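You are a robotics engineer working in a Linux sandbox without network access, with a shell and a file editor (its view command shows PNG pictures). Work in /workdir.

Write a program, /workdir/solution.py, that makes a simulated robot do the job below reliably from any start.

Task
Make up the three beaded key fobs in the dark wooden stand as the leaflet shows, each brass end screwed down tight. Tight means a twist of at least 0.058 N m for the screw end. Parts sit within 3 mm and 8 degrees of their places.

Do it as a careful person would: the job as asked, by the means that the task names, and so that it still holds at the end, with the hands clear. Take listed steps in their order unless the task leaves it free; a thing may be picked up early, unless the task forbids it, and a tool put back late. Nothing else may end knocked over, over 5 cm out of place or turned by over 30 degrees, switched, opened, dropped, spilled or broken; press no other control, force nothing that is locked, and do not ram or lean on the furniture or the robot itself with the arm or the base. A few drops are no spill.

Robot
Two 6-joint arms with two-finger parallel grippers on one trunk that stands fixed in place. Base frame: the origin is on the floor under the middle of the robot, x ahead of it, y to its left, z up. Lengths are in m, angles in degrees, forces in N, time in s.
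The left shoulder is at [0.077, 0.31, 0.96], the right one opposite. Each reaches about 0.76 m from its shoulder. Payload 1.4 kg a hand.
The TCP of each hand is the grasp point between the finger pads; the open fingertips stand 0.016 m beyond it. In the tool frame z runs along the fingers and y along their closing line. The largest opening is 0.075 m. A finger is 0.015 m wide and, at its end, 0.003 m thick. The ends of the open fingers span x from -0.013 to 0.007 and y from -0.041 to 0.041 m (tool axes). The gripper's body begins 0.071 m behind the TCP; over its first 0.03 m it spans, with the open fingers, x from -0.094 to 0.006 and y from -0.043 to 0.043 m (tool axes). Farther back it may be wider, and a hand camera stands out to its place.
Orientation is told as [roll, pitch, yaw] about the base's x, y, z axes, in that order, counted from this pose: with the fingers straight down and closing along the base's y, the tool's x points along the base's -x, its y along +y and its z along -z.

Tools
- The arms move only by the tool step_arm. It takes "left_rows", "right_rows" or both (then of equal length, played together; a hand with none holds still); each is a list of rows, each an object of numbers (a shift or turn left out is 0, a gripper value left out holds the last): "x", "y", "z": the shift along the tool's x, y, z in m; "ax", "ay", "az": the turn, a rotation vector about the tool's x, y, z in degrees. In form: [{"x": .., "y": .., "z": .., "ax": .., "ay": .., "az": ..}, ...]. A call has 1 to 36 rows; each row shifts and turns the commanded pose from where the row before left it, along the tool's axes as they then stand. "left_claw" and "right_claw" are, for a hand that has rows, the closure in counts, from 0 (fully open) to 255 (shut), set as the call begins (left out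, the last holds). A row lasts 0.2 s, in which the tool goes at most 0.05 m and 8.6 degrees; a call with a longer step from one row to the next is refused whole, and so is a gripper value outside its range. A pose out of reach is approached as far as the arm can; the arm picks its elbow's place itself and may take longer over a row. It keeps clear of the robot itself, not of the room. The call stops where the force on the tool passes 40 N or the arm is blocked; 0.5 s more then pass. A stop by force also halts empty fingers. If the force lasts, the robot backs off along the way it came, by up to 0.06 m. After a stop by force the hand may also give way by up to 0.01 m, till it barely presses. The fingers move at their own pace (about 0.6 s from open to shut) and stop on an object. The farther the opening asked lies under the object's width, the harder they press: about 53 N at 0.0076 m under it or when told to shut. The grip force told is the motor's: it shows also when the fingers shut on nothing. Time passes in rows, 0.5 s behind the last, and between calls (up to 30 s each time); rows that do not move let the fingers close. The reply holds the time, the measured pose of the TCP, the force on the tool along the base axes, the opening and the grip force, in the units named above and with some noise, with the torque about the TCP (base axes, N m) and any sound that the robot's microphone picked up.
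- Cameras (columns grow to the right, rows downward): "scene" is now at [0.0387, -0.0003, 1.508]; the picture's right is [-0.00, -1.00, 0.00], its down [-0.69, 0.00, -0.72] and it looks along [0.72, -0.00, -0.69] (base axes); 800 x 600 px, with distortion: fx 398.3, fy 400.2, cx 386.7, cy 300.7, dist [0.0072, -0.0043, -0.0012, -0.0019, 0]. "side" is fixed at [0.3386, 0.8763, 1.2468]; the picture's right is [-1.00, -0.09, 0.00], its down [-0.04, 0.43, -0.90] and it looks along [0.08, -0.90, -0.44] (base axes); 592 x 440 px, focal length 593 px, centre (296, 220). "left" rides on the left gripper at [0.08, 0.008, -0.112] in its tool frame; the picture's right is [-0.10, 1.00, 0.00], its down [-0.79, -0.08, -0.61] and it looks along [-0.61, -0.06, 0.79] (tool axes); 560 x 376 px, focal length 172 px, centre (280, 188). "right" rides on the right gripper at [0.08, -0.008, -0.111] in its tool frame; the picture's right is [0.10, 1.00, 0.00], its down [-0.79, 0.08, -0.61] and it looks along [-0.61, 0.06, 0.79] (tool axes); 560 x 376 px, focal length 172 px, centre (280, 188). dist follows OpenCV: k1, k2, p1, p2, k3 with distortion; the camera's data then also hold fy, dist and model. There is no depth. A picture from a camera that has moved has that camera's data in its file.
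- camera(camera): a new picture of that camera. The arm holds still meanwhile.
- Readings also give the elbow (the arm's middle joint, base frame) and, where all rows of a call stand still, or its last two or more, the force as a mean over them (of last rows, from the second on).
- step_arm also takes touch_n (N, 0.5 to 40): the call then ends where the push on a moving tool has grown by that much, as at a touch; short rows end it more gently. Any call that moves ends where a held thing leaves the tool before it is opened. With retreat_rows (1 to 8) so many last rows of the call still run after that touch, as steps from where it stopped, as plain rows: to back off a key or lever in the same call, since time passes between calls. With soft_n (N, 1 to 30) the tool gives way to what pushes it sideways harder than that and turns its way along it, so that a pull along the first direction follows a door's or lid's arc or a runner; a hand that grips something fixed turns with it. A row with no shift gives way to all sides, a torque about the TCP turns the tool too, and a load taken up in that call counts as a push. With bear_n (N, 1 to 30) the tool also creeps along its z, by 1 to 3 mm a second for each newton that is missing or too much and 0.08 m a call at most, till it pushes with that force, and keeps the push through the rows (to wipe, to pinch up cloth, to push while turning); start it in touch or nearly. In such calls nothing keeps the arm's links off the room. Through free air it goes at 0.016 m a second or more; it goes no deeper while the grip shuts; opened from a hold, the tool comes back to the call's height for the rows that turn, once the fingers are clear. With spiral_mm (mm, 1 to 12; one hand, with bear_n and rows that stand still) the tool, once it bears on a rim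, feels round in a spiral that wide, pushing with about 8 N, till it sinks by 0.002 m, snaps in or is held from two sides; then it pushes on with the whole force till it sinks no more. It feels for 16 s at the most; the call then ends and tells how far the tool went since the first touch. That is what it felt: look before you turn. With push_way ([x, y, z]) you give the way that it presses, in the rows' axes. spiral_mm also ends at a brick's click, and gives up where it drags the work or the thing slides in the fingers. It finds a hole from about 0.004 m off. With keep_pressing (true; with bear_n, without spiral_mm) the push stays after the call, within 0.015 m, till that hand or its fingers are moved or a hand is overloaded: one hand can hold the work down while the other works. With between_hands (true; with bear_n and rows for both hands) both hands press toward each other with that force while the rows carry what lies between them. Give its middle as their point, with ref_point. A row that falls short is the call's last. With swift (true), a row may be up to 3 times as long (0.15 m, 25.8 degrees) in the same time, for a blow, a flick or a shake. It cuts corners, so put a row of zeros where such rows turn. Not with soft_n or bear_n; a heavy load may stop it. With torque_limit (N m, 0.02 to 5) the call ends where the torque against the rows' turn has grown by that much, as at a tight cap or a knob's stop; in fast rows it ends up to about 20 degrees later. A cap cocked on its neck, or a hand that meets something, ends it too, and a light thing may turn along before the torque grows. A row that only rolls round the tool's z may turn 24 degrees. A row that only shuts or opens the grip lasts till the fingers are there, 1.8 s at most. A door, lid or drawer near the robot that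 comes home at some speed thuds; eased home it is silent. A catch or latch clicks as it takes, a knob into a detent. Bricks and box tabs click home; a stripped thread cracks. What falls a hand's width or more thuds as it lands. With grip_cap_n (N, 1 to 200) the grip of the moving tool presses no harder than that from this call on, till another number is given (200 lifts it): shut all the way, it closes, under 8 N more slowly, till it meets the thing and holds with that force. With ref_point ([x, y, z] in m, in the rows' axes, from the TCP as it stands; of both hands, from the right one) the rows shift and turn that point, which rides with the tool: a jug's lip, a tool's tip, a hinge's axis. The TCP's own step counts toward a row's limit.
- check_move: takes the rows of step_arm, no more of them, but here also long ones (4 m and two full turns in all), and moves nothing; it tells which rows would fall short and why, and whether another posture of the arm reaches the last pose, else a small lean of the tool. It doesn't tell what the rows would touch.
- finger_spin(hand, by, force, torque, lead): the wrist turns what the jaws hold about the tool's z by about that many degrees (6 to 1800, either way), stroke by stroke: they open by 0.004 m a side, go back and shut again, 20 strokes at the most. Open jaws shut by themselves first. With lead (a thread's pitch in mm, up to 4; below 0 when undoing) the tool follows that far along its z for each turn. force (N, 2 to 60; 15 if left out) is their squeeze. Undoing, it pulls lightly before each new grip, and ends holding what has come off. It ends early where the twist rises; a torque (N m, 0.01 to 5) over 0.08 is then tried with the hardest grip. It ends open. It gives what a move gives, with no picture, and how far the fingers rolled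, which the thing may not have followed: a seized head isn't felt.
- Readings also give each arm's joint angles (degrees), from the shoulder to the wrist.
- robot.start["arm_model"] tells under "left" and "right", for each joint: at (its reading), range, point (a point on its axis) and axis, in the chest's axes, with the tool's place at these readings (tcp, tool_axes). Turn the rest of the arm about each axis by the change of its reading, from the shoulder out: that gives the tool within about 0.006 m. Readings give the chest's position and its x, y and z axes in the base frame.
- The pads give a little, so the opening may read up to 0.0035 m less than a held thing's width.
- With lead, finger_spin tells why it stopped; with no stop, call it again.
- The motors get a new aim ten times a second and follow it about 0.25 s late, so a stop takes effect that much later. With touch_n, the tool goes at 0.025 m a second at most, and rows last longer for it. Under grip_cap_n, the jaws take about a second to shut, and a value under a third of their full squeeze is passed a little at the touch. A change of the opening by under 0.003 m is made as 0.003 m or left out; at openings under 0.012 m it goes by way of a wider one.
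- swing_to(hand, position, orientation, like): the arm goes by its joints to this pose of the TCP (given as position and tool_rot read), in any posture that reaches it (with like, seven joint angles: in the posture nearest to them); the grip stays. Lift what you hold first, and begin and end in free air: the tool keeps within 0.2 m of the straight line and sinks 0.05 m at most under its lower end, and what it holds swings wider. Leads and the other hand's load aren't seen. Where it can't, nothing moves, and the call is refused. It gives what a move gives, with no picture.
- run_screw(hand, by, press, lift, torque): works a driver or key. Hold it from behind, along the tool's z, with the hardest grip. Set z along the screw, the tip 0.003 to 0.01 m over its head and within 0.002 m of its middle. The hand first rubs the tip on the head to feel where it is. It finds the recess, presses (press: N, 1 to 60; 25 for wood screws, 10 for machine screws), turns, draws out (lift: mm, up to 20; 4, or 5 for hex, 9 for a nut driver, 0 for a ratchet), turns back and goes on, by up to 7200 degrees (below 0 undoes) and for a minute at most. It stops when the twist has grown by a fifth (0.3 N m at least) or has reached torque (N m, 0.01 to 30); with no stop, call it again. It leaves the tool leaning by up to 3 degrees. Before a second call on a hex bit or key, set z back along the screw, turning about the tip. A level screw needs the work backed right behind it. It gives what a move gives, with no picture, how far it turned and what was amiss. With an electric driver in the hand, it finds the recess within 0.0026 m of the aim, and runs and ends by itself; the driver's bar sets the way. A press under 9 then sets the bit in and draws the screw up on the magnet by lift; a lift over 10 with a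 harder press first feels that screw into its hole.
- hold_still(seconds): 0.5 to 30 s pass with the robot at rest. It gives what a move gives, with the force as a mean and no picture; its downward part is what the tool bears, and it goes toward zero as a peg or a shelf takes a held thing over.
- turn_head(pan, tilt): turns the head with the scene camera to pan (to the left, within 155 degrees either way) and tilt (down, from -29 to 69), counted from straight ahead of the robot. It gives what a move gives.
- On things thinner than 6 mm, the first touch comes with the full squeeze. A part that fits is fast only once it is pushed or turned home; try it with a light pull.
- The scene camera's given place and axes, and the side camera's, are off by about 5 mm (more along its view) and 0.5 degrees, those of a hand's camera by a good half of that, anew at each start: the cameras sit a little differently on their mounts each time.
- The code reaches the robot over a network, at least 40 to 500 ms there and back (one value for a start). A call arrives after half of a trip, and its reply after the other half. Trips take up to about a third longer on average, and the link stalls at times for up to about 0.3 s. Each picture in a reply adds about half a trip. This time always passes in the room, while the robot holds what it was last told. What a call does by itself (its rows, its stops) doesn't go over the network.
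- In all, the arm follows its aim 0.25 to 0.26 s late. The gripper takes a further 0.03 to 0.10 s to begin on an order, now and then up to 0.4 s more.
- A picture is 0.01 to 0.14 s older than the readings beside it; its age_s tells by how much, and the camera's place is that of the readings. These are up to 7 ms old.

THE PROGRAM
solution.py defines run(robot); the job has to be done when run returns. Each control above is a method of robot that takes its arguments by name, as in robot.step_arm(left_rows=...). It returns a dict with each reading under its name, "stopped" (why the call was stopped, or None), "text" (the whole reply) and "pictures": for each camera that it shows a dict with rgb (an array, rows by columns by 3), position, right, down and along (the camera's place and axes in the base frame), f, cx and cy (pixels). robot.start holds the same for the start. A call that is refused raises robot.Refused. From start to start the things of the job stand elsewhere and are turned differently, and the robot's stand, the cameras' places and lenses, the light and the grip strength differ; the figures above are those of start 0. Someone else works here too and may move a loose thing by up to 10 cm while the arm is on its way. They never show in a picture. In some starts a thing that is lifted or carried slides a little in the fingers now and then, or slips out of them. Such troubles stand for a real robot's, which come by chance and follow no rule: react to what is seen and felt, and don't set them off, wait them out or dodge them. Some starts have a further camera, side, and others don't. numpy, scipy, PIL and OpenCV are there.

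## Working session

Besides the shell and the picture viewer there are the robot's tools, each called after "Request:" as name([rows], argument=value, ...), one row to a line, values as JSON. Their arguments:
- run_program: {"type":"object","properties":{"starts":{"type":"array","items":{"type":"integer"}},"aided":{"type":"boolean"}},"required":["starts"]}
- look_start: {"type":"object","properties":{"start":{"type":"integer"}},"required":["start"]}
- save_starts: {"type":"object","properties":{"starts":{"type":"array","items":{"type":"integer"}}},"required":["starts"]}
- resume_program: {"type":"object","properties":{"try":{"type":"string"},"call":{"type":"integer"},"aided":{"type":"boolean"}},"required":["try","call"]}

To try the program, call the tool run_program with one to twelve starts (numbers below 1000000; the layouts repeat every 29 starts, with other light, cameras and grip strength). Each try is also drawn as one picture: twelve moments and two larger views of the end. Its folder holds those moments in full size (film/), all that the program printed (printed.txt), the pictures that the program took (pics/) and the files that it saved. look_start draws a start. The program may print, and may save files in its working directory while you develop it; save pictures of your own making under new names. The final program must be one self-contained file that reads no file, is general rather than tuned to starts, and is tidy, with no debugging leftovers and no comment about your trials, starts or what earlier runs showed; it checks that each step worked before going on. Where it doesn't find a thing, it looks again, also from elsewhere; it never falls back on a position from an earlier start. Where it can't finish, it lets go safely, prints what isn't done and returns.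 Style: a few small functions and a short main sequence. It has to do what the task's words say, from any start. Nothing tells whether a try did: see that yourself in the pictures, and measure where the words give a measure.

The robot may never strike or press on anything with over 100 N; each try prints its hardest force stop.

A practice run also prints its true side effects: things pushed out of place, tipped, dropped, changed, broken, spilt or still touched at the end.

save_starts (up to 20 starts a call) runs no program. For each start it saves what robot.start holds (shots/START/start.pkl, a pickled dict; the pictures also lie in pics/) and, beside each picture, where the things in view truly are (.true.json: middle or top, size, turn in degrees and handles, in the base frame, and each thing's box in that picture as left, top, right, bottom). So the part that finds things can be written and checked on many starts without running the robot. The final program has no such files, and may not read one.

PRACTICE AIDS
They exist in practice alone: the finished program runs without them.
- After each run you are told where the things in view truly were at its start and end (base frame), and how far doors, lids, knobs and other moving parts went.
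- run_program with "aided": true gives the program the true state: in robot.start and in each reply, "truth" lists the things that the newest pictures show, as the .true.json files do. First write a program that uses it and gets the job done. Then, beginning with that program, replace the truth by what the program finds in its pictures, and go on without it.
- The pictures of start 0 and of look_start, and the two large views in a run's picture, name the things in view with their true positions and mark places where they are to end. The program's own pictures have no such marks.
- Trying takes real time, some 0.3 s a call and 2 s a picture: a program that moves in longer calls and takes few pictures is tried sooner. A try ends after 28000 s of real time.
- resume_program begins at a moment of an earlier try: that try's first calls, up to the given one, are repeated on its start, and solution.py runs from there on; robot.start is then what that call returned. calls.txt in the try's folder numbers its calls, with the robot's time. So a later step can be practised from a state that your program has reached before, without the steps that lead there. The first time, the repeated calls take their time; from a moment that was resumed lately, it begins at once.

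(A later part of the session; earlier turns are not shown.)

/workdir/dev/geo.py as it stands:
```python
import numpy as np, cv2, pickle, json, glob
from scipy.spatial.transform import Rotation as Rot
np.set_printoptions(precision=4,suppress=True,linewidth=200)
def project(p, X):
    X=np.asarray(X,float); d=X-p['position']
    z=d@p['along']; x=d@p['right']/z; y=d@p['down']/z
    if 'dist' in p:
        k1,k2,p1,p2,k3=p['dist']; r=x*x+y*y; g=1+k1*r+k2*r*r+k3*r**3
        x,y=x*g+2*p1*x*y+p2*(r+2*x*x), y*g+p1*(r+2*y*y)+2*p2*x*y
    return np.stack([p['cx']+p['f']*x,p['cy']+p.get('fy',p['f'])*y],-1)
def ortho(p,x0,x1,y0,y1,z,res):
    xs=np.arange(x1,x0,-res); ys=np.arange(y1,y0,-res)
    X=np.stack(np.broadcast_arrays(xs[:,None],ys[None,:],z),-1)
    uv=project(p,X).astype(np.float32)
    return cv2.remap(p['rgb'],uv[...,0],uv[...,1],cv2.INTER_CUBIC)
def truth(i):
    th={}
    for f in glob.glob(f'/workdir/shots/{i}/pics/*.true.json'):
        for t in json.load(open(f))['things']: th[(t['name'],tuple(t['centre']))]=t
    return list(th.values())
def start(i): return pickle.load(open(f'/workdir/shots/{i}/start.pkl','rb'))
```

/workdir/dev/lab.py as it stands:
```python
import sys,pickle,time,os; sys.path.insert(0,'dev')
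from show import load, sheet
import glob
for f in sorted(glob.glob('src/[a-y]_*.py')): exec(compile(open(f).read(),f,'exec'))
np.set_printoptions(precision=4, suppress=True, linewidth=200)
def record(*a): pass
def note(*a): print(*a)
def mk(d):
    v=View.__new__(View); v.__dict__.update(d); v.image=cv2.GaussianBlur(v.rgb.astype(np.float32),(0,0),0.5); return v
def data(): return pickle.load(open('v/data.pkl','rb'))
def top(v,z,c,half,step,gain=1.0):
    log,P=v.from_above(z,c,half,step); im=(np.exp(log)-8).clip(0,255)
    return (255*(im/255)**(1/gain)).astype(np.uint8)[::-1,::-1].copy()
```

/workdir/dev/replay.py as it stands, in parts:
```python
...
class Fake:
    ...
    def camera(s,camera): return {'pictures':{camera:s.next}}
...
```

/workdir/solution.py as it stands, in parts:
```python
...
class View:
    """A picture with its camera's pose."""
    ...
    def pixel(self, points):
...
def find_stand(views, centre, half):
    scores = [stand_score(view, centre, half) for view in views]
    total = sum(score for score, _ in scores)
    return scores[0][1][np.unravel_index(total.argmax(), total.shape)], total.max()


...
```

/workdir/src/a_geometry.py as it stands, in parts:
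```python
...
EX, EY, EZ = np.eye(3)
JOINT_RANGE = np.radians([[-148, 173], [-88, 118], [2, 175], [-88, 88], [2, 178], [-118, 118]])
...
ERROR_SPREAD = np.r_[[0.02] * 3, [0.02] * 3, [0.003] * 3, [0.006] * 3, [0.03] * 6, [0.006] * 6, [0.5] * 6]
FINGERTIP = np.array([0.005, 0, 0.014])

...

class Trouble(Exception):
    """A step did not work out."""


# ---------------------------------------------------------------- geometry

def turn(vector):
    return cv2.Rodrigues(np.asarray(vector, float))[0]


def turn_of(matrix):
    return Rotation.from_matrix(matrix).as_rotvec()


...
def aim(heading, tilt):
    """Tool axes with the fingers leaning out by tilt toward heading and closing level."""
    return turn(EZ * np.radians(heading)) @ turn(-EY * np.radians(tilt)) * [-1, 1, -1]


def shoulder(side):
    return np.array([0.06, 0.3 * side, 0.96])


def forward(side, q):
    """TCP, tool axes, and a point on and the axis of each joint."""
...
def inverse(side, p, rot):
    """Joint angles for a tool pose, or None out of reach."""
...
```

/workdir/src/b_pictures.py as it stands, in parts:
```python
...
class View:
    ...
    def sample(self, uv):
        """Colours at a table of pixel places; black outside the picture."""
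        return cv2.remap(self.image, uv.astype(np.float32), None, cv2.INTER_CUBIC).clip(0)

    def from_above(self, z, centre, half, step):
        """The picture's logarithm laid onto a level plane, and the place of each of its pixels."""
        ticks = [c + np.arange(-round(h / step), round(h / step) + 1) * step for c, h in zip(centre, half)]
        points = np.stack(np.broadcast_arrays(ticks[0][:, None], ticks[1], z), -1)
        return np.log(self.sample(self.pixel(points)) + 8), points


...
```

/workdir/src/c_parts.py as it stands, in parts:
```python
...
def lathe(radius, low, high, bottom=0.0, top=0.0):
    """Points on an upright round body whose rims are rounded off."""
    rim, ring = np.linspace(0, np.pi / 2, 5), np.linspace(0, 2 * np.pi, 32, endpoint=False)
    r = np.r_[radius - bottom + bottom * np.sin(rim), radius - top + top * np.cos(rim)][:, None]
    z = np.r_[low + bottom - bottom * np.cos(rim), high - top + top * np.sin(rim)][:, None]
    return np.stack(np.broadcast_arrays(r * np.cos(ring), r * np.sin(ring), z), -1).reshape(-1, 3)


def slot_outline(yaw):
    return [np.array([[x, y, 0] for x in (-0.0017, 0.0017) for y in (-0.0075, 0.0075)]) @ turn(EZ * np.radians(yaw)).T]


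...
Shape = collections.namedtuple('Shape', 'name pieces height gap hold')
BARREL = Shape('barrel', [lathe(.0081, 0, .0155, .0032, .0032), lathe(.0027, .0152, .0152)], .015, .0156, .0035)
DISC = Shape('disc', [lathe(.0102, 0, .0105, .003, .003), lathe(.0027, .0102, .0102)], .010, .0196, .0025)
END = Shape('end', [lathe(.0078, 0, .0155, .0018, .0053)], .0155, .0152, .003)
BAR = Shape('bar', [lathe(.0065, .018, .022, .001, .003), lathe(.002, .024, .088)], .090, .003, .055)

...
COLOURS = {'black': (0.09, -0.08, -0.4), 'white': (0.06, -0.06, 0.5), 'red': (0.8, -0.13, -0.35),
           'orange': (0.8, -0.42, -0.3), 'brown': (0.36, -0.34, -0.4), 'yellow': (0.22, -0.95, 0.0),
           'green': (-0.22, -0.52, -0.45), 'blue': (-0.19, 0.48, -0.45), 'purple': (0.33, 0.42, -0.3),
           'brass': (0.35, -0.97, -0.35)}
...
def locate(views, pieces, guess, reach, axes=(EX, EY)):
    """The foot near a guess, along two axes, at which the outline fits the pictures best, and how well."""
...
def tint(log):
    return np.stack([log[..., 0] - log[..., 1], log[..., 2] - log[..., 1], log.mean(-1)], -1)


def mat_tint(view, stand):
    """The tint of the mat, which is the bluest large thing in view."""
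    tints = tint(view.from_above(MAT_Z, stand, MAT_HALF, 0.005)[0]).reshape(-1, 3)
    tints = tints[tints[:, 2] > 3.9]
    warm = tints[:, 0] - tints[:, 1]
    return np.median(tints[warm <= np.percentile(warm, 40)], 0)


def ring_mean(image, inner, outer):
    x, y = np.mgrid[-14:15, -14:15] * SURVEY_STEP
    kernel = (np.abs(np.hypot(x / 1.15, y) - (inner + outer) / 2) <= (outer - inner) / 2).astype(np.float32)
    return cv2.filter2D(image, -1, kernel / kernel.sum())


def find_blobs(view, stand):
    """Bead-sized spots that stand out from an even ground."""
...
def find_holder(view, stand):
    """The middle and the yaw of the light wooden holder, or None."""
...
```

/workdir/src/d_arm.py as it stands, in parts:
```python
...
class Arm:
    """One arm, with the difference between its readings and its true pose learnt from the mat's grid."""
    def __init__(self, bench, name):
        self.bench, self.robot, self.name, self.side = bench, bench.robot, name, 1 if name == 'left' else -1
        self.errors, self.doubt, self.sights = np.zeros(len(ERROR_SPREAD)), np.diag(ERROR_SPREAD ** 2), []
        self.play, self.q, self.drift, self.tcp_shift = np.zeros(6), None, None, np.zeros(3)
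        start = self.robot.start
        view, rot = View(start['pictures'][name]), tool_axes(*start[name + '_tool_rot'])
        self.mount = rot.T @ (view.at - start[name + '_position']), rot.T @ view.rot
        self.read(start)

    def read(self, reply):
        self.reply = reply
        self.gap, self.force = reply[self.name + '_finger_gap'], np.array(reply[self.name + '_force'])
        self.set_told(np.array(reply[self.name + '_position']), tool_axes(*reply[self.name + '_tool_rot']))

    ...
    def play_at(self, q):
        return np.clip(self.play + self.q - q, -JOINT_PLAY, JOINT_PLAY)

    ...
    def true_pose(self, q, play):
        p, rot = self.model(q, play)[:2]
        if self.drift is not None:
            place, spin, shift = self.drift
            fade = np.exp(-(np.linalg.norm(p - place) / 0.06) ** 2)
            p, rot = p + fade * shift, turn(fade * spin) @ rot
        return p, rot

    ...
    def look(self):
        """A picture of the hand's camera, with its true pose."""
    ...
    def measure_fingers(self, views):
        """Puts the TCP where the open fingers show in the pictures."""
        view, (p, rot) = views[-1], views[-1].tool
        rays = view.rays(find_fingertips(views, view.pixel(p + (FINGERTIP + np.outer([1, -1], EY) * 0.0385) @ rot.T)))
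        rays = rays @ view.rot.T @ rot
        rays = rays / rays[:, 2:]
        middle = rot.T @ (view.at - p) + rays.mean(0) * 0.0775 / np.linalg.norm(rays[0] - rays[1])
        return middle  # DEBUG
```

View /workdir/v/a.png

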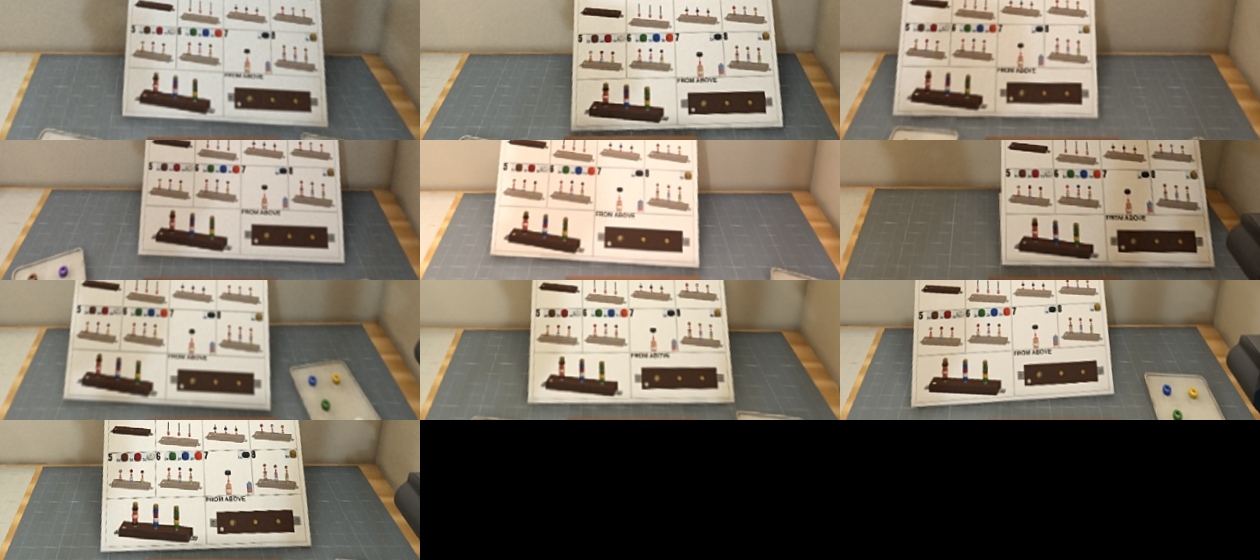

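```bash
cd /workdir; python3 - <<'E'
p='src/a_geometry.py'; s=open(p).read()
a=s.index('FINGERTIP ='); b=s.index('class Trouble')
s=s[:a]+'''FINGERTIP = np.array([0.0073, 0, 0.0116])
GRIP_POINT = np.array([0.0042, 0, 0.0146])
# Balls (x, y, z, radius; tool axes) round the camera, its bracket, the body and the half-open fingers.
HAND = np.array([[.087, 0, -.121, .022], [.05, 0, -.125, .02], [-.008, .03, -.085, .016], [-.008, -.03, -.085, .016],
                 [0, .021, .008, .004], [0, -.021, .008, .004], [-.002, .025, -.012, .008], [-.002, -.025, -.012, .008]])
OPEN, AJAR, SHUT = 125, 160, 255
BEARING_LAG = 0.011

MAT_Z, TRAY_Z, HOLDER_TOP, STAND_TOP = 0.741, 0.7445, 0.7628, 0.7664
MAT_PITCH = np.array([0.02593, 0.02533])
MAT_HALF = np.array([0.24, 0.40])
SURVEY_STEP = 0.0015
STAND_DOT = np.array([-0.018, 0.1105])
SLOT_Y = (0.075, 0.0, -0.075)
HOLDER_SIZE = np.array([0.058, 0.170])
BAR_SOCKETS = [(0.009, y) for y in (0.05, 0.0, -0.05)]
END_SOCKETS = [(-0.015, y) for y in (0.025, -0.025, -0.075)]
TAB, COLLAR = 0.018, 0.004
TRAVEL_Z = 0.875


'''+s[b:]
s=s.replace('''

# ---------------------------------------------------------------- geometry
''','''

def check(holds, complaint):
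    if not holds:
        raise Trouble(complaint)


# ---------------------------------------------------------------- geometry
''')
s=s.replace('''def shoulder(side):''','''def heading_of(rot):
    return np.degrees(np.arctan2(-rot[0, 1], rot[1, 1]))


def shoulder(side):''')
open(p,'w').write(s)
p='src/c_parts.py'; s=open(p).read()
s=s.replace("BAR = Shape('bar', [lathe(.0065, .018, .022, .001, .003), lathe(.002, .024, .088)], .090, .003, .055)","BAR = Shape('bar', [lathe(.0055, .017, .021, 0, .003), lathe(.0018, .026, .090)], .090, .003, .055)")
s=s.replace(".0155, .0152, .003)",".0155, .0152, .005)")
s=s.replace('''def ring_mean(''','''def colour_name(colour):
    """The nearest named colour, and how far off it is."""
    misses = {name: np.linalg.norm((colour - value) / (0.1, 0.13, 0.35)) for name, value in COLOURS.items()}
    return min(misses.items(), key=lambda item: item[1])


def side_colour(view, shape, foot, stand):
    """The tint of a standing part, a little below its middle."""
    ring = foot + lathe(0.004, 0.3 * shape.height, 0.3 * shape.height)[:32]
    return np.median(tint(np.log(view.sample(view.pixel(ring)[None])[0] + 8)), 0) - mat_tint(view, stand)


def ring_mean(''')
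open(p,'w').write(s)
p='src/d_arm.py'; s=open(p).read()
s=s.replace("        self.play, self.q, self.drift, self.tcp_shift = np.zeros(6), None, None, np.zeros(3)\n","        self.play, self.q, self.drift = np.zeros(6), None, None\n        self.tcp_shift, self.strain, self.held = np.zeros(3), np.zeros(3), None\n")
s=s.replace("        return middle  # DEBUG\n",'''        if np.abs(middle - FINGERTIP).max() < 0.005:
            self.tcp_shift = middle - FINGERTIP
        note('fingers', self.name, (middle - FINGERTIP) * 1000)  # DEBUG

    def rough_joints(self, p, rot):
        base, lean = shoulder(self.side), turn(self.errors[:3])
        q = inverse(self.side, lean.T @ (p - base - self.errors[3:6]) + base, lean.T @ rot)
        return None if q is None else q - self.errors[12:18]

    def joints_for(self, p, rot):
        """The readings at which the tool truly has this pose, or None out of reach."""
        q = self.rough_joints(p, rot)
        if q is None:
            return None
        for _ in range(3):
            got_p, got_rot = self.true_pose(q, self.play_at(q))
            tcp, _, points, axes = forward(self.side, q)
            slope, miss = np.vstack([axes.T, np.cross(axes, tcp - points).T]), np.r_[turn_of(rot @ got_rot.T), p - got_p]
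            q = q + np.linalg.solve(slope.T @ slope + 1e-6 * np.eye(6), slope.T @ miss)
        return q if np.all((q > JOINT_RANGE[:, 0]) & (q < JOINT_RANGE[:, 1])) else None

    def rows_through(self, path):
        rows, last, (p, rot) = [], self.q, self.told
        for q in path:
            end_p, end_rot = forward(self.side, q)[:2]
            count = int(max(np.linalg.norm(end_p - p) / 0.035, np.linalg.norm(turn_of(end_rot @ rot.T)) / 0.125,
                            np.abs(q - last).max() / 0.15)) + 1
            for share in np.arange(1, count + 1) / count:
                next_p, next_rot = forward(self.side, last + (q - last) * share)[:2]
                step = np.r_[rot.T @ (next_p - p), np.degrees(turn_of(rot.T @ next_rot))]
                rows.append(dict(zip(('x', 'y', 'z', 'ax', 'ay', 'az'), step.tolist())))
                p, rot = next_p, next_rot
            last = q
        return rows

    def send(self, path, claw=None, wait=0, **options):
        """Sets the claw, waits some rows and goes through a list of joint readings; tells whether it got through."""
        rows = [{'x': 0.0}] * wait + self.rows_through(path)
        if claw is not None:
            options[self.name + '_claw'] = claw
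        for first in range(0, len(rows), 36):
            self.read(self.robot.step_arm(**{self.name + '_rows': rows[first:first + 36]}, **options))
            if self.reply['stopped']:
                note('STOPPED', self.reply['stopped'])  # DEBUG
                return False
        return True

    def move(self, p, rot=None, step=0.03, **options):
        """Goes straight to a true pose. What it falls short by adds up in strain."""
        rot = self.rot if rot is None else rot
        spin = turn_of(rot @ self.rot.T)
        count = int(max(np.linalg.norm(p - self.p) / step, np.linalg.norm(spin) / 0.11)) + 1
        path = [self.joints_for(self.p + (p - self.p) * share, turn(spin * share) @ self.rot)
                for share in np.arange(1, count + 1) / count]
        check(path[-1] is not None, 'a place is out of reach')
        check(self.send([q for q in path if q is not None], **options), 'the arm was stopped')
        self.strain = self.strain + p - self.p

    def place_of(self, point):
        return self.p + self.rot @ point

    def bring(self, point, goal, rot, **options):
        """Takes a point that rides with the tool to a goal."""
        self.move(goal - rot @ point, rot, **options)

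    def creep(self, point, goal, rot, step=0.0016, free_above=0.0):
        """Lowers a point to a goal in short steps, steering while it is free; False if it comes to bear first."""
        while self.place_of(point)[2] > goal[2] + step / 2:
            if self.strain[2] < -BEARING_LAG:
                return False
            here = self.place_of(point)
            if here[2] > free_above:
                self.bring(point, here + (goal - here) * [0.8, 0.8, 0] - step * EZ, rot)
            else:
                self.move(self.p - step * EZ)
            trace(self, point, goal)  # DEBUG
        return True

    def lower(self, point, goal, rot, run_up=0.012, **options):
        """Comes down to just over a goal and creeps the rest of the way."""
        self.bring(point, goal + run_up * EZ, rot, step=0.008)
        self.strain = np.zeros(3)
        return self.creep(point, goal, rot, **options)

    def ease(self):
        """Takes back most of the push."""
        self.move(self.p - self.strain * [0.5, 0.5, 0.7])

    def grip(self, force):
        check(self.send([], SHUT, wait=6, grip_cap_n=force), 'the arm was stopped')

    def let_go(self):
        self.send([], AJAR, wait=3)
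        self.held = None

    def rise(self, point=GRIP_POINT):
        """Lifts a point that rides with the tool to the height for travel."""
        lack = TRAVEL_Z + 0.004 - self.place_of(point)[2]
        if lack > 0.008:
            self.move(self.p + lack * EZ, step=0.012)

    def travel(self, point, goal, rot, **options):
        """Carries a point over everything to above a goal, keeping in front of the leaflet."""
        self.rise(point)
        here, front = self.place_of(point), self.bench.stand[0]
        if here[0] > front + 0.02 and abs(here[1] - goal[1]) > 0.03:
            self.bring(point, np.r_[front - 0.01, here[1], TRAVEL_Z], self.rot)
        self.bring(point, np.r_[goal[:2], TRAVEL_Z], rot, **options)

    def park(self):
        """Goes back beside the trunk, out of the scene camera's way."""
        beside = 0.0 if self.bench.stand is None else self.bench.stand[1] * self.side
        home = np.array([0.22, self.side * max(0.3, beside + (0.40 if self.side > 0 else 0.33)), 0.95])
        if np.linalg.norm(home - self.p) > 0.03:
            self.rise()
            self.move(home, aim(0, 0))

    def calibrate(self):
        """Looks at the mat from several postures to learn the arm's errors."""
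        far, views = min(self.bench.stand[0] - 0.06, 0.54), []
        for x, y, z, swing, tilt in ((.44, .14, .92, 0, 18), (.45, .12, .9, 15, 25), (.48, .16, .91, -20, 35),
                                     (far, .08, .91, 0, 45), (.44, 0, .9, -20, 20), (far - .02, -.03, .9, 15, 42),
                                     (.48, .24, .89, 15, 25), (.42, .1, .89, -10, 10)):
            p = np.array([x, y * self.side, z])
            rot = aim(self.bearing(p) + swing * self.side, tilt)
            if self.joints_for(p, rot) is not None:
                self.move(p, rot, claw=0)
                views.append(self.look())
        check(len(self.sights) > 4, "the mat's grid does not show")
        if not self.tcp_shift.any():
            self.measure_fingers(views)

    def bearing(self, p):
        away = p - shoulder(self.side)
        return np.degrees(np.arctan2(away[1], away[0]))


''')
open(p,'w').write(s)
E
cat > src/e_bench.py <<'E'
# ---------------------------------------------------------------- the bench

class Bench:
    """The robot and what it knows of the table."""

    def __init__(self, robot):
        self.robot, self.origin, self.stand = robot, np.zeros(2), None
        self.arms = [Arm(self, 'right'), Arm(self, 'left')]
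        self.scene, self.holder, self.blobs = None, None, []
        self.slots, self.stacks = [], [[], [], []]
        self.sockets = {'bar': list(BAR_SOCKETS), 'end': list(END_SOCKETS)}

    def look_over(self, pan=-3, tilt=56):
        for arm in self.arms:
            arm.park()
        self.robot.turn_head(pan=pan, tilt=tilt)
        self.scene = View(self.robot.camera(camera='scene')['pictures']['scene'])

    def settle_in(self):
        """Finds the stand and ties both arms to it."""
        for pan, tilt in ((-3, 56), (-15, 48), (10, 48)):
            if self.stand is None:
                self.look_over(pan, tilt)
                self.stand = find_stand(self.scene, (0.58, -0.05), (0.2, 0.25))
        check(self.stand is not None, 'the stand is not to be seen')
        self.slots = [np.r_[self.stand + (0, y), STAND_TOP] for y in SLOT_Y]
        for arm in self.arms:
            if not arm.tcp_shift.any():
                arm.calibrate()
                arm.park()

    def anchor(self, fit):
        """Picks, of the grid's like squares, the one that puts the stand where the scene camera saw it."""
        seen = find_stand(fit, self.stand, (0.05, 0.05)) if fit.share > 0.6 else None
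        if seen is None:
            return False
        shift = self.stand - seen
        if any(arm.sights for arm in self.arms):
            shift = np.round(shift / MAT_PITCH) * MAT_PITCH
        else:
            self.origin = self.origin + shift
        fit.at = fit.at + np.r_[shift, 0]
        return True

    def survey(self):
        """Finds the loose things anew."""
        self.look_over()
        self.holder = find_holder(self.scene, self.stand)
        self.blobs = find_blobs(self.scene, self.stand)
        record_scene(self)  # DEBUG

    def on_holder(self, place, z):
        check(self.holder is not None, 'the holder is not to be seen')
        middle, yaw = self.holder
        return np.r_[middle, z] + turn(EZ * np.radians(yaw)) @ np.r_[place, 0]

    def tip(self, fob):
        return self.slots[fob] + (BAR.height - TAB) * EZ

    def seat(self, fob, level):
        """Where the foot of the bead with that number belongs; the bar counts as the first part."""
        return self.slots[fob] + (COLLAR + sum(shape.height for shape in self.stacks[fob][1:level])) * EZ

    def beads(self):
        """Colour, foot and doubt of each blob that may be a loose bead."""
        for blob in self.blobs:
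            (colour, miss), away = colour_name(blob.colour), blob.xy - self.stand
            bare, behind = blob.ground[0] < 0.14, away[0] > -0.035 and abs(away[1]) < 0.15
            if bare and not behind and miss < 3.5 and blob.strength > (1.8 if colour == 'white' else 3):
                on_tray = blob.ground[2] + 2 * (blob.ground[0] - blob.ground[1]) > 0.4
                yield colour, np.r_[blob.xy, TRAY_Z if on_tray else MAT_Z + 0.0005], blob

    def columns(self, spare):
        """Upright cylinders (x, y, radius, top) round all that stands about, but for what stands at spare."""
        wide = [(*self.stand + (0, y), 0.034, STAND_TOP) for y in np.linspace(-0.11, 0.11, 9)]
        thin = [(*foot[:2], 0.0105, foot[2] + BARREL.height) for _, foot, _ in self.beads()]
        thin += [(*self.tip(fob)[:2], 0.011, self.tip(fob)[2] + 0.012) for fob in range(3) if self.stacks[fob]]
        if self.holder is not None:
            wide += [(*self.on_holder((0, y), 0)[:2], 0.032, HOLDER_TOP) for y in np.linspace(-0.06, 0.06, 5)]
            thin += [(*self.on_holder(at, 0)[:2], 0.004, HOLDER_TOP + BAR.height - TAB) for at in self.sockets['bar']]
            thin += [(*self.on_holder(at, 0)[:2], 0.009, HOLDER_TOP + END.height) for at in self.sockets['end']]
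        return np.array(wide + [column for column in thin if np.linalg.norm(column[:2] - spare[:2]) > 0.012])

    def free_spots(self):
        """Places on the bare mat in front of the stand."""
        log, points = self.scene.from_above(MAT_Z, self.stand - (0.12, 0), (0.12, 0.3), 0.005)
        tints = tint(log) - mat_tint(self.scene, self.stand)
        bare = np.pad((np.abs(tints[..., 2]) < 0.3) & (np.abs(tints[..., :2]).max(2) < 0.09), 1)
        room = ndi.distance_transform_edt(bare)[1:-1, 1:-1] * 0.005
        return points[::4, ::4][room[::4, ::4] > 0.032] + 0.0005 * EZ


# ---------------------------------------------------------------- planning

TILTS, HEADINGS = np.arange(22, 53, 3.0), np.arange(-72, 73, 6.0)
Plan = collections.namedtuple('Plan', 'cost arm source first second hold')


def stretch_cost(arm, point, rot):
    """How near the arm is to the end of its reach with its grip at a point."""
    q = arm.rough_joints(point - rot @ GRIP_POINT, rot)
    if q is None or min((q - JOINT_RANGE[:, 0]).min(), (JOINT_RANGE[:, 1] - q).min()) < 0.07 or q[2] < 0.56:
        return np.inf
    return (max(0.95 - q[2], 0) / 0.18) ** 2


def pose_cost(arm, point, heading, tilt, columns, top):
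    """How awkward it is to come down on a point this way."""
    rot = aim(heading, tilt)
    cost = stretch_cost(arm, point, rot)
    if cost == np.inf:
        return cost
    balls = point + (HAND[:, :3] - GRIP_POINT) @ rot.T
    across = np.linalg.norm(balls[:, None, :2] - columns[:, :2], axis=2) - columns[:, 2]
    room = np.hypot(across.clip(0), (balls[:, 2:] - columns[:, 3]).clip(0)).min(1) - HAND[:, 3]
    room[0] = min(room[0], balls[0, 2] - HAND[0, 3] - TRAY_Z - 0.006)
    if room.min() < 0.002:
        return np.inf
    return (max(cost, stretch_cost(arm, np.r_[point[:2], top], rot)) + (((0.012 - room).clip(0) / 0.004) ** 2).sum()
            + ((heading - arm.bearing(point)) / 22) ** 2 + ((tilt - 32) / 18) ** 2)


def pose_costs(bench, arm, foot, hold, yaw=0.0):
    columns, point = bench.columns(foot), foot + hold * EZ
    return np.array([[pose_cost(arm, point, heading + yaw, tilt, columns, TRAVEL_Z + hold) for heading in HEADINGS]
                     for tilt in TILTS])


def plan_carry(bench, arm, source, target, hold, yaw=None):
    """The tool axes to take a part with and to set it down with; with yaw, the part must turn back by that much."""
    first, second = pose_costs(bench, arm, source, hold, yaw or 0.0), pose_costs(bench, arm, target, hold)
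    total = first[:, :, None] + second[:, None, :]
    if yaw is not None:
        total = np.where(np.eye(len(HEADINGS)), total, np.inf)
    tilt, start, end = np.unravel_index(total.argmin(), total.shape)
    return Plan(total.min(), arm, source, aim(HEADINGS[start] + (yaw or 0.0), TILTS[tilt]),
                aim(HEADINGS[end], TILTS[tilt]), hold)


def cheapest(plans):
    plan = min(plans, key=lambda plan: plan.cost, default=None)
    return plan if plan and plan.cost < np.inf else None


def plan_relay(bench, source, target, hold):
    """A plan to a free spot from which the other arm can go on, and that spot."""
    first, second = sorted(bench.arms, key=lambda arm: np.linalg.norm(source - shoulder(arm.side)))
    spots = sorted(bench.free_spots(), key=lambda spot: max(np.linalg.norm(spot - shoulder(side)) for side in (1, -1)))
    options = []
    for spot in spots[:24:2]:
        plan = plan_carry(bench, first, source, spot, hold)
        options.append((plan.cost + plan_carry(bench, second, spot, target, hold).cost, plan, spot))
    return min(options, key=lambda option: option[0], default=(np.inf, None, None))


def plan_strokes(bench, arm, point):
    """The tilt and the two headings of the widest easy turn about a point."""
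    columns, best = bench.columns(point), (0, None)
    for tilt in range(34, 59, 4):
        easy = [heading for heading in range(-66, 67, 3)
                if pose_cost(arm, point, heading, tilt, columns, point[2]) - ((heading - arm.bearing(point)) / 22) ** 2 < 6]
        runs = np.split(easy, np.nonzero(np.diff(easy) > 3)[0] + 1)
        run = max(runs, key=len)
        if len(run) > best[0]:
            best = len(run), (tilt, run[-1], run[0])
    return best


E
cat > src/f_steps.py <<'E'
# ---------------------------------------------------------------- taking and setting down

def sight(bench, plan, shape, colour):
    """Comes in over a part and finds its foot with the hand's camera."""
    arm, foot, views = plan.arm, plan.source, []
    arm.travel(GRIP_POINT, foot, plan.first, claw=OPEN)
    for rise, reach in ((0.08, 0.02), (0.045, 0.004)):
        arm.bring(GRIP_POINT, foot + (plan.hold + rise) * EZ, plan.first, step=0.015)
        views.append(arm.look())
        foot, score = locate(views, shape.pieces, foot, reach)
        report('sight', arm, views[-1], shape, foot, score, foot - plan.source)  # DEBUG
        check(score > (0.42 if colour == 'white' else 0.5), f'no {shape.name} is where it was seen')
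    if shape in (BARREL, DISC):
        other = DISC if shape is BARREL else BARREL
        seen = side_colour(views[0], shape, foot, bench.stand)
        note('colour', colour, shape.name, seen, colour_name(seen), locate(views, other.pieces, foot, 0.004)[1] / score)  # DEBUG
        check(score > locate(views, other.pieces, foot, 0.004)[1], f'that bead is no {shape.name}')
    return foot


def take(bench, plan, shape, colour=None):
    """Picks up a standing part and notes where its foot is in the hand."""
    arm, foot = plan.arm, sight(bench, plan, shape, colour)
    check(arm.lower(GRIP_POINT, foot + plan.hold * EZ, plan.first), 'the fingers met something')
    arm.grip(60 if shape is BAR else 20)
    check(abs(arm.gap - shape.gap) < 0.002, f'the fingers did not close on the {shape.name}')
    arm.look()
    gripped = arm.p, arm.rot
    arm.held = arm.rot.T @ (foot - arm.p) * [1, 0, 1]
    note('held', arm.held * 1000, 'aside', (arm.rot.T @ (foot - arm.p))[1] * 1000, 'gap', arm.gap)  # DEBUG
    if shape is BAR:
        arm.move(arm.p + 0.036 * EZ, step=0.008)
        view = arm.look()
        socket, score = locate([view], slot_outline(bench.holder[1]), np.r_[foot[:2], HOLDER_TOP], 0.005)
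        report('socket', arm, view, shape, socket, score, socket - foot)  # DEBUG
        if score > 0.75:
            arm.held = gripped[1].T @ (np.r_[socket[:2], foot[2]] - gripped[0]) * [1, 0, 1]


def feel_held(arm, shape):
    """Looks at the held part and follows it if it has slid; returns the picture."""
    check(abs(arm.gap - shape.gap) < 0.003, f'the {shape.name} slipped out of the fingers')
    view, foot = arm.look(), arm.place_of(arm.held)
    seen, score = locate([view], shape.pieces, foot, 0.006, (arm.rot[:, 1], EZ))
    report('in hand', arm, view, shape, foot, score, np.array([0, (seen - foot) @ arm.rot[:, 1], (seen - foot)[2]]))  # DEBUG
    return view


def put_down(arm, shape, spot, rot):
    """Stands the held part on a level place."""
    arm.travel(arm.held, spot, rot)
    arm.bring(arm.held, spot + 0.04 * EZ, rot, step=0.015)
    feel_held(arm, shape)
    arm.lower(arm.held, spot, rot)
    arm.let_go()


def come_over(arm, shape, goal, rot):
    """Carries the held part to just over a goal, and returns two pictures taken on the way down."""
    arm.travel(arm.held, goal, rot)
    views = []
    for rise in (0.028, 0.012):
        arm.bring(arm.held, goal + rise * EZ, rot, step=0.012)
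        views.append(feel_held(arm, shape))
    return views


def wiggle(arm, way, sizes):
    """Rocks the bearing hand to and fro, ever wider, till it sinks."""
    start = arm.p[2]
    for size in sizes:
        for share in (1, -2, 1):
            arm.move(arm.p + share * size * way, step=0.001)
            trace(arm, arm.held, None)  # DEBUG
            if arm.p[2] < start - 0.0018:
                return True
    return False


def confirm(bench, arm, shape, foot, rot):
    """Draws the hand back and sees that a part stands in its place."""
    for rise in (0.05, 0.08):
        arm.bring(GRIP_POINT, np.r_[foot[:2], max(foot[2] + rise, arm.place_of(GRIP_POINT)[2] + 0.03)], rot, step=0.012)
        view = arm.look()
        seen, score = locate([view], shape.pieces[:1] if shape is not BAR else shape.pieces, foot, 0.005, (arm.rot[:, 1], EZ))
        report('confirm', arm, view, shape, foot, score, np.array([0, (seen - foot) @ arm.rot[:, 1], (seen - foot)[2]]))  # DEBUG
        if score > 0.4 and np.linalg.norm(seen - foot) < 0.003:
            return True
    return False


# ---------------------------------------------------------------- bars

def push_into_slot(arm, slot, rot):
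    """Lowers the held bar till its collar is nearly on the stand, rocking it where it catches."""
    goal = slot - (TAB - 0.002) * EZ
    home = arm.lower(arm.held, goal, rot, run_up=TAB + 0.006, step=0.0013, free_above=slot[2] - 0.0015)
    for _ in range(4):
        depth = slot[2] - arm.place_of(arm.held)[2]
        note('depth', depth * 1000, home)  # DEBUG
        if home or depth > TAB - 0.005:
            return True
        if not wiggle(arm, EX if depth < 0.0025 else EY, (0.002, 0.0035, 0.005)):
            return False
        arm.strain[2] = max(arm.strain[2], -BEARING_LAG / 2)
        home = arm.creep(arm.held, goal, rot, free_above=np.inf)
    return False


def set_bar(bench, fob):
    """Moves a bar from the holder into a slot of the stand."""
    bench.survey()
    seat = bench.slots[fob] - TAB * EZ
    feet = [bench.on_holder(socket, HOLDER_TOP - TAB) for socket in bench.sockets['bar']]
    plans = [plan_carry(bench, arm, foot, seat, hold, bench.holder[1])
             for arm in bench.arms for foot in feet for hold in (0.05, 0.072)]
    plan = cheapest(plan._replace(cost=plan.cost + 60 * plan.hold) for plan in plans)
    check(plan, 'no arm can bring a bar to its slot')
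    show(plan)  # DEBUG
    arm = plan.arm
    take(bench, plan, BAR)
    del bench.sockets['bar'][[foot is plan.source for foot in feet].index(True)]
    for shift in (0, 0.0015, -0.0015, 0, 0.003, -0.003):
        views = come_over(arm, BAR, bench.slots[fob], plan.second)
        slot, score = locate(views, slot_outline(0), bench.slots[fob], 0.005)
        report('slot', arm, views[-1], BAR, slot, score, slot - bench.slots[fob])  # DEBUG
        check(score > 0.7, 'the slot does not show')
        bench.slots[fob] = slot
        if push_into_slot(arm, slot + shift * EX, plan.second):
            break
    else:
        raise Trouble('the bar does not go into its slot')
    arm.ease()
    arm.let_go()
    bench.stacks[fob] = [BAR]
    confirm(bench, arm, BAR, bench.slots[fob] - TAB * EZ, plan.second)


# ---------------------------------------------------------------- beads

def plan_bead(bench, colour, shape, seat, refused):
    """A plan for the likeliest such bead, and the spot to leave it on if the other arm has to go on with it."""
    found = [(foot, blob) for name, foot, blob in bench.beads()
             if name == colour and all(np.linalg.norm(foot - place) > 0.015 for place in refused)]
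    check(found, f'no {colour} {shape.name} bead is to be seen')
    if colour in ('white', 'yellow'):
        found = [(max if shape is DISC else min)(found, key=lambda item: item[1].colour[2] - item[1].ground[2])]
    plan = cheapest(plan_carry(bench, arm, foot, seat, shape.hold) for arm in bench.arms for foot, _ in found)
    if plan and plan.cost < 14:
        return plan, None
    cost, relay, spot = plan_relay(bench, found[0][0], seat, shape.hold)
    if plan and plan.cost < cost + 6:
        return plan, None
    check(cost < np.inf, f'no arm can bring the {colour} bead to its bar')
    return relay, spot


def thread(bench, arm, shape, fob, rot):
    """Lowers the held bead over the tip of a bar."""
    tip, ahead = bench.tip(fob), np.cross(rot[:, 1], EZ)
    for shift in (0, 0.0025, -0.0025, 0, 0.0045, -0.0045):
        views = come_over(arm, shape, tip, rot)
        seen, score = locate(views, BAR.pieces[1:], tip - BAR.height * EZ, 0.004, (ahead, rot[:, 1]))  # DEBUG
        report('rod', arm, views[-1], BAR, tip, score, np.array([ahead, rot[:, 1], EZ]) @ (seen + BAR.height * EZ - tip))  # DEBUG
        goal = tip + shift * ahead - 0.008 * EZ
        if arm.lower(arm.held, goal, rot, run_up=0.016, free_above=tip[2] - 0.003):
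            return
        note('blocked at', (arm.place_of(arm.held) - tip) * 1000)  # DEBUG
    raise Trouble('the bead does not go over the tip')


def add_bead(bench, fob, colour, shape, refused):
    """Finds a bead and threads it onto a bar, by way of the mat where one arm cannot do it."""
    seat = bench.seat(fob, len(bench.stacks[fob]))
    while True:
        bench.survey()
        plan, spot = plan_bead(bench, colour, shape, seat + 0.004 * EZ, refused)
        show(plan, spot)  # DEBUG
        arm = plan.arm
        try:
            take(bench, plan, shape, colour)
        except Trouble as trouble:
            if 'bead is no' in str(trouble):
                refused.append(plan.source)
            raise
        if spot is None:
            break
        put_down(arm, shape, spot, plan.second)
    thread(bench, arm, shape, fob, plan.second)
    arm.bring(arm.held, (seat + arm.place_of(arm.held)) / 2, plan.second, step=0.004)
    arm.bring(arm.held, seat + 0.005 * EZ, plan.second, step=0.004)
    note('release', (arm.place_of(arm.held) - seat) * 1000, arm.gap)  # DEBUG
    arm.let_go()
    bench.stacks[fob].append(shape)
    confirm(bench, arm, shape, seat, plan.second)


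# ---------------------------------------------------------------- brass ends

def arc(arm, point, centre, tilt, start, end):
    """Joint readings that turn the hand from one heading to another, with a point of it kept at a centre."""
    headings = np.linspace(start, end, int(abs(end - start) / 6) + 2)[1:]
    path = [arm.joints_for(centre - aim(heading, tilt) @ point, aim(heading, tilt)) for heading in headings]
    check(all(q is not None for q in path), 'a turn is out of reach')
    return path


def tilt_of(rot):
    return np.degrees(np.arccos(-rot[2, 2]))


def start_thread(bench, arm, fob, rot):
    """Sets the held end on the tip and turns it till a light pull lifts the bar."""
    tip, ahead, tilt = bench.tip(fob), np.cross(rot[:, 1], EZ), tilt_of(rot)
    columns, first = bench.columns(tip), heading_of(rot)
    easy = lambda heading: pose_cost(arm, tip + END.hold * EZ, heading, tilt, columns, TRAVEL_Z) < np.inf
    last = first = round(first)
    while first - last < 45 and easy(first + 3):
        first += 3
    while first - last < 90 and easy(last - 3):
        last -= 3
    rot, top = aim(first, tilt), bench.stacks[fob][-1]
    note('first stroke', first, last, tilt)  # DEBUG
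    for shift in (0, 0.002, -0.002, 0, 0.0035, -0.0035):
        come_over(arm, END, tip, rot)
        arm.lower(arm.held, tip + shift * ahead - 0.008 * EZ, rot, run_up=0.016, free_above=tip[2] - 0.001)
        centre = arm.place_of(arm.held)
        note('set on', (centre - tip) * 1000, arm.strain * 1000)  # DEBUG
        arm.send(arc(arm, arm.held, np.r_[tip[:2] + shift * ahead[:2], centre[2]], tilt, first, last))
        note('turned', (arm.place_of(arm.held) - tip) * 1000)  # DEBUG
        while arm.place_of(arm.held)[2] < centre[2] + 0.005:
            arm.move(arm.p + 0.004 * EZ)
        view, foot = arm.look(), bench.seat(fob, len(bench.stacks[fob]) - 1)
        lifted = arm.place_of(arm.held)[2] - centre[2]
        seen, score = locate([view], top.pieces[:1], foot + lifted / 2 * EZ, 0.007, (arm.rot[:, 1], EZ))
        report('pull', arm, view, top, foot, score, np.array([lifted, 0, (seen - foot)[2]]))  # DEBUG
        if seen[2] - foot[2] > lifted / 2:
            arm.strain = np.zeros(3)
            arm.creep(arm.held, centre, rot, step=0.003, free_above=np.inf)
            return
    raise Trouble('the brass end does not catch the thread')


def stroke(arm, centre, tilt, start, end, **options):
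    """Takes the end afresh and turns it clockwise; returns by how many degrees."""
    rot = aim(start, tilt)
    arm.send(arc(arm, GRIP_POINT, centre, tilt, heading_of(arm.rot), start), AJAR, wait=2)
    for _ in range(5):
        if np.abs(arm.place_of(GRIP_POINT) - centre).max() > 0.0013:
            arm.bring(GRIP_POINT, centre, rot)
    here = arm.place_of(GRIP_POINT)
    arm.send(arc(arm, GRIP_POINT, np.r_[centre[:2], here[2]], tilt, start, end), SHUT, wait=5, grip_cap_n=30, **options)
    note('stroke', (here - centre) * 1000, (arm.place_of(GRIP_POINT) - centre) * 1000, 'gap', arm.gap, 'by', start - heading_of(arm.rot), arm.reply[arm.name + '_torque'])  # DEBUG
    check(abs(arm.gap - END.gap) < 0.002, 'the brass end is not between the fingers')
    return start - heading_of(arm.rot)


def tighten(bench, fob):
    """Turns an end that has caught its thread, stroke by stroke, till it stops and the fingers slip on it."""
    centre = bench.tip(fob) + (END.hold - 0.002) * EZ
    (_, strokes), arm = max(((plan_strokes(bench, arm, centre), arm) for arm in bench.arms), key=lambda item: item[0][0])
    check(strokes, 'no arm can turn the brass end')
    tilt, start, end = strokes
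    note('strokes', arm.name, strokes)  # DEBUG
    for other in bench.arms:
        if other is not arm:
            other.park()
    rot = aim((start + end) / 2, tilt)
    arm.travel(GRIP_POINT, centre, rot, claw=AJAR)
    arm.bring(GRIP_POINT, centre + 0.02 * EZ, rot, step=0.012)
    arm.look()
    arm.bring(GRIP_POINT, centre, rot, step=0.005)
    total, stops = 0.0, 0
    while stops < 2 and total < 3200:
        turned = stroke(arm, centre - min(total / 2100, 1) * 0.0045 * EZ, tilt, start, end, torque_limit=0.08)
        total, stops = total + max(turned, 10), stops + 1 if arm.reply['stopped'] and turned < 30 or arm.reply['stopped'] and not stops else 0
    note('total', total, stops)  # DEBUG
    stroke(arm, centre - 0.0045 * EZ, tilt, (start + end) / 2 + 15, (start + end) / 2 - 15)
    arm.let_go()
    confirm(bench, arm, END, bench.tip(fob) - 0.0065 * EZ, arm.rot)


def add_end(bench, fob):
    """Takes a brass end from the holder and starts it on a bar."""
    bench.survey()
    feet = [bench.on_holder(socket, HOLDER_TOP) for socket in bench.sockets['end']]
    plan = cheapest(plan_carry(bench, arm, foot, bench.tip(fob), END.hold) for arm in bench.arms for foot in feet)
    check(plan, 'no arm can bring a brass end to its bar')
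    show(plan)  # DEBUG
    take(bench, plan, END)
    del bench.sockets['end'][[foot is plan.source for foot in feet].index(True)]
    start_thread(bench, plan.arm, fob, plan.second)
    plan.arm.let_go()


E
cat > src/z_main.py <<'E'
# ---------------------------------------------------------------- the job

FOBS = ([('black', DISC), ('orange', BARREL), ('white', DISC), ('orange', BARREL), ('black', DISC)],
        [('blue', BARREL), ('white', BARREL), ('red', BARREL), ('blue', BARREL)],
        [('green', BARREL), ('yellow', BARREL), ('brown', BARREL), ('green', BARREL)])


def attempt(bench, what, step, *arguments):
    """Does a step, starting it over when it goes wrong."""
    for _ in range(5):
        note('=====', what, 't', bench.arms[0].reply['time_s'], bench.arms[1].reply['time_s'])  # DEBUG
        store(bench, what)  # DEBUG
        try:
            return step(bench, *arguments)
        except Trouble as trouble:
            print(f'{what}: {trouble}')
            note('TROUBLE', what, trouble)  # DEBUG
            for arm in bench.arms:
                if arm.held is not None and arm.gap > 0.001:
                    raise
                arm.let_go()
    raise Trouble(f'{what} is not done')


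def run(robot):
    bench = Bench(robot)
    try:
        attempt(bench, 'finding the stand', Bench.settle_in)
        for fob in range(3):
            attempt(bench, f'bar {fob + 1}', set_bar, fob)
        for level in range(5):
            for fob, beads in enumerate(FOBS):
                if level < len(beads):
                    attempt(bench, f'bead {level + 1} of fob {fob + 1}', add_bead, fob, *beads[level], [])
        for fob in range(3):
            attempt(bench, f'brass end {fob + 1}', add_end, fob)
            attempt(bench, f'tightening brass end {fob + 1}', tighten, fob)
    except Trouble as trouble:
        print('The fobs are not finished:', trouble)
    for arm in bench.arms:
        arm.park()
E
cat > dev/debug.py <<'E'


import pickle
np.set_printoptions(precision=2, suppress=True, linewidth=220)
CALLS = [0]
def note(*a):
    a = [round(x, 4) if isinstance(x, float) else x for x in a]
    with open('notes.txt', 'a') as f:
        if TRACE: print('   trace', *TRACE, file=f); TRACE.clear()
        print(*a, file=f)
TRACE = []
def trace(arm, point, goal):
    p = arm.place_of(point)
    if goal is not None: TRACE.goal = goal
    TRACE.append('(%.1f %.1f %.1f|%.0f)' % (*((p - TRACE.goal) * 1000), arm.strain[2] * 1000))
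class Trace(list): goal = 0
TRACE = Trace()
def dump(d):
    with open('log.pkl', 'ab') as f: pickle.dump(d, f)
def slim(view): return {k: v for k, v in view.__dict__.items() if k not in ('rgb', 'image')}
def record(arm, view, reply):
    view.truth, view.call = reply.get('truth'), CALLS[0]
    dump(dict(kind='look', name=arm.name, view=slim(view), q=arm.q, gap=arm.gap, held=arm.held, call=CALLS[0], fit=getattr(arm, 'last_fit', None)))
    f = getattr(arm, 'last_fit', (0, 0, 0))
    if arm.drift is None: note('  NOFIT #%d' % CALLS[0], arm.name, 'share %.2f odds %.0f' % f[:2], f[2])
def record_scene(bench):
    dump(dict(kind='scene', view=slim(bench.scene), call=CALLS[0], stand=bench.stand, truth=LAST[0].get('truth')))
    note('survey #%d' % CALLS[0], 'holder', bench.holder and (bench.holder[0] * 1000, round(bench.holder[1], 1)), ' '.join(n for n, _, _ in bench.beads()))
def report(what, arm, view, shape, foot, score, extra):
    T = [t for t in view.truth or [] if (shape.name == 'bar') == (t['name'] == 'bead bar')]; s = ''
    if T and shape.name != 'end':
        t = min(T, key=lambda t: np.linalg.norm(np.r_[t['centre'][:2], t['foot_top_z'][0]] - foot))
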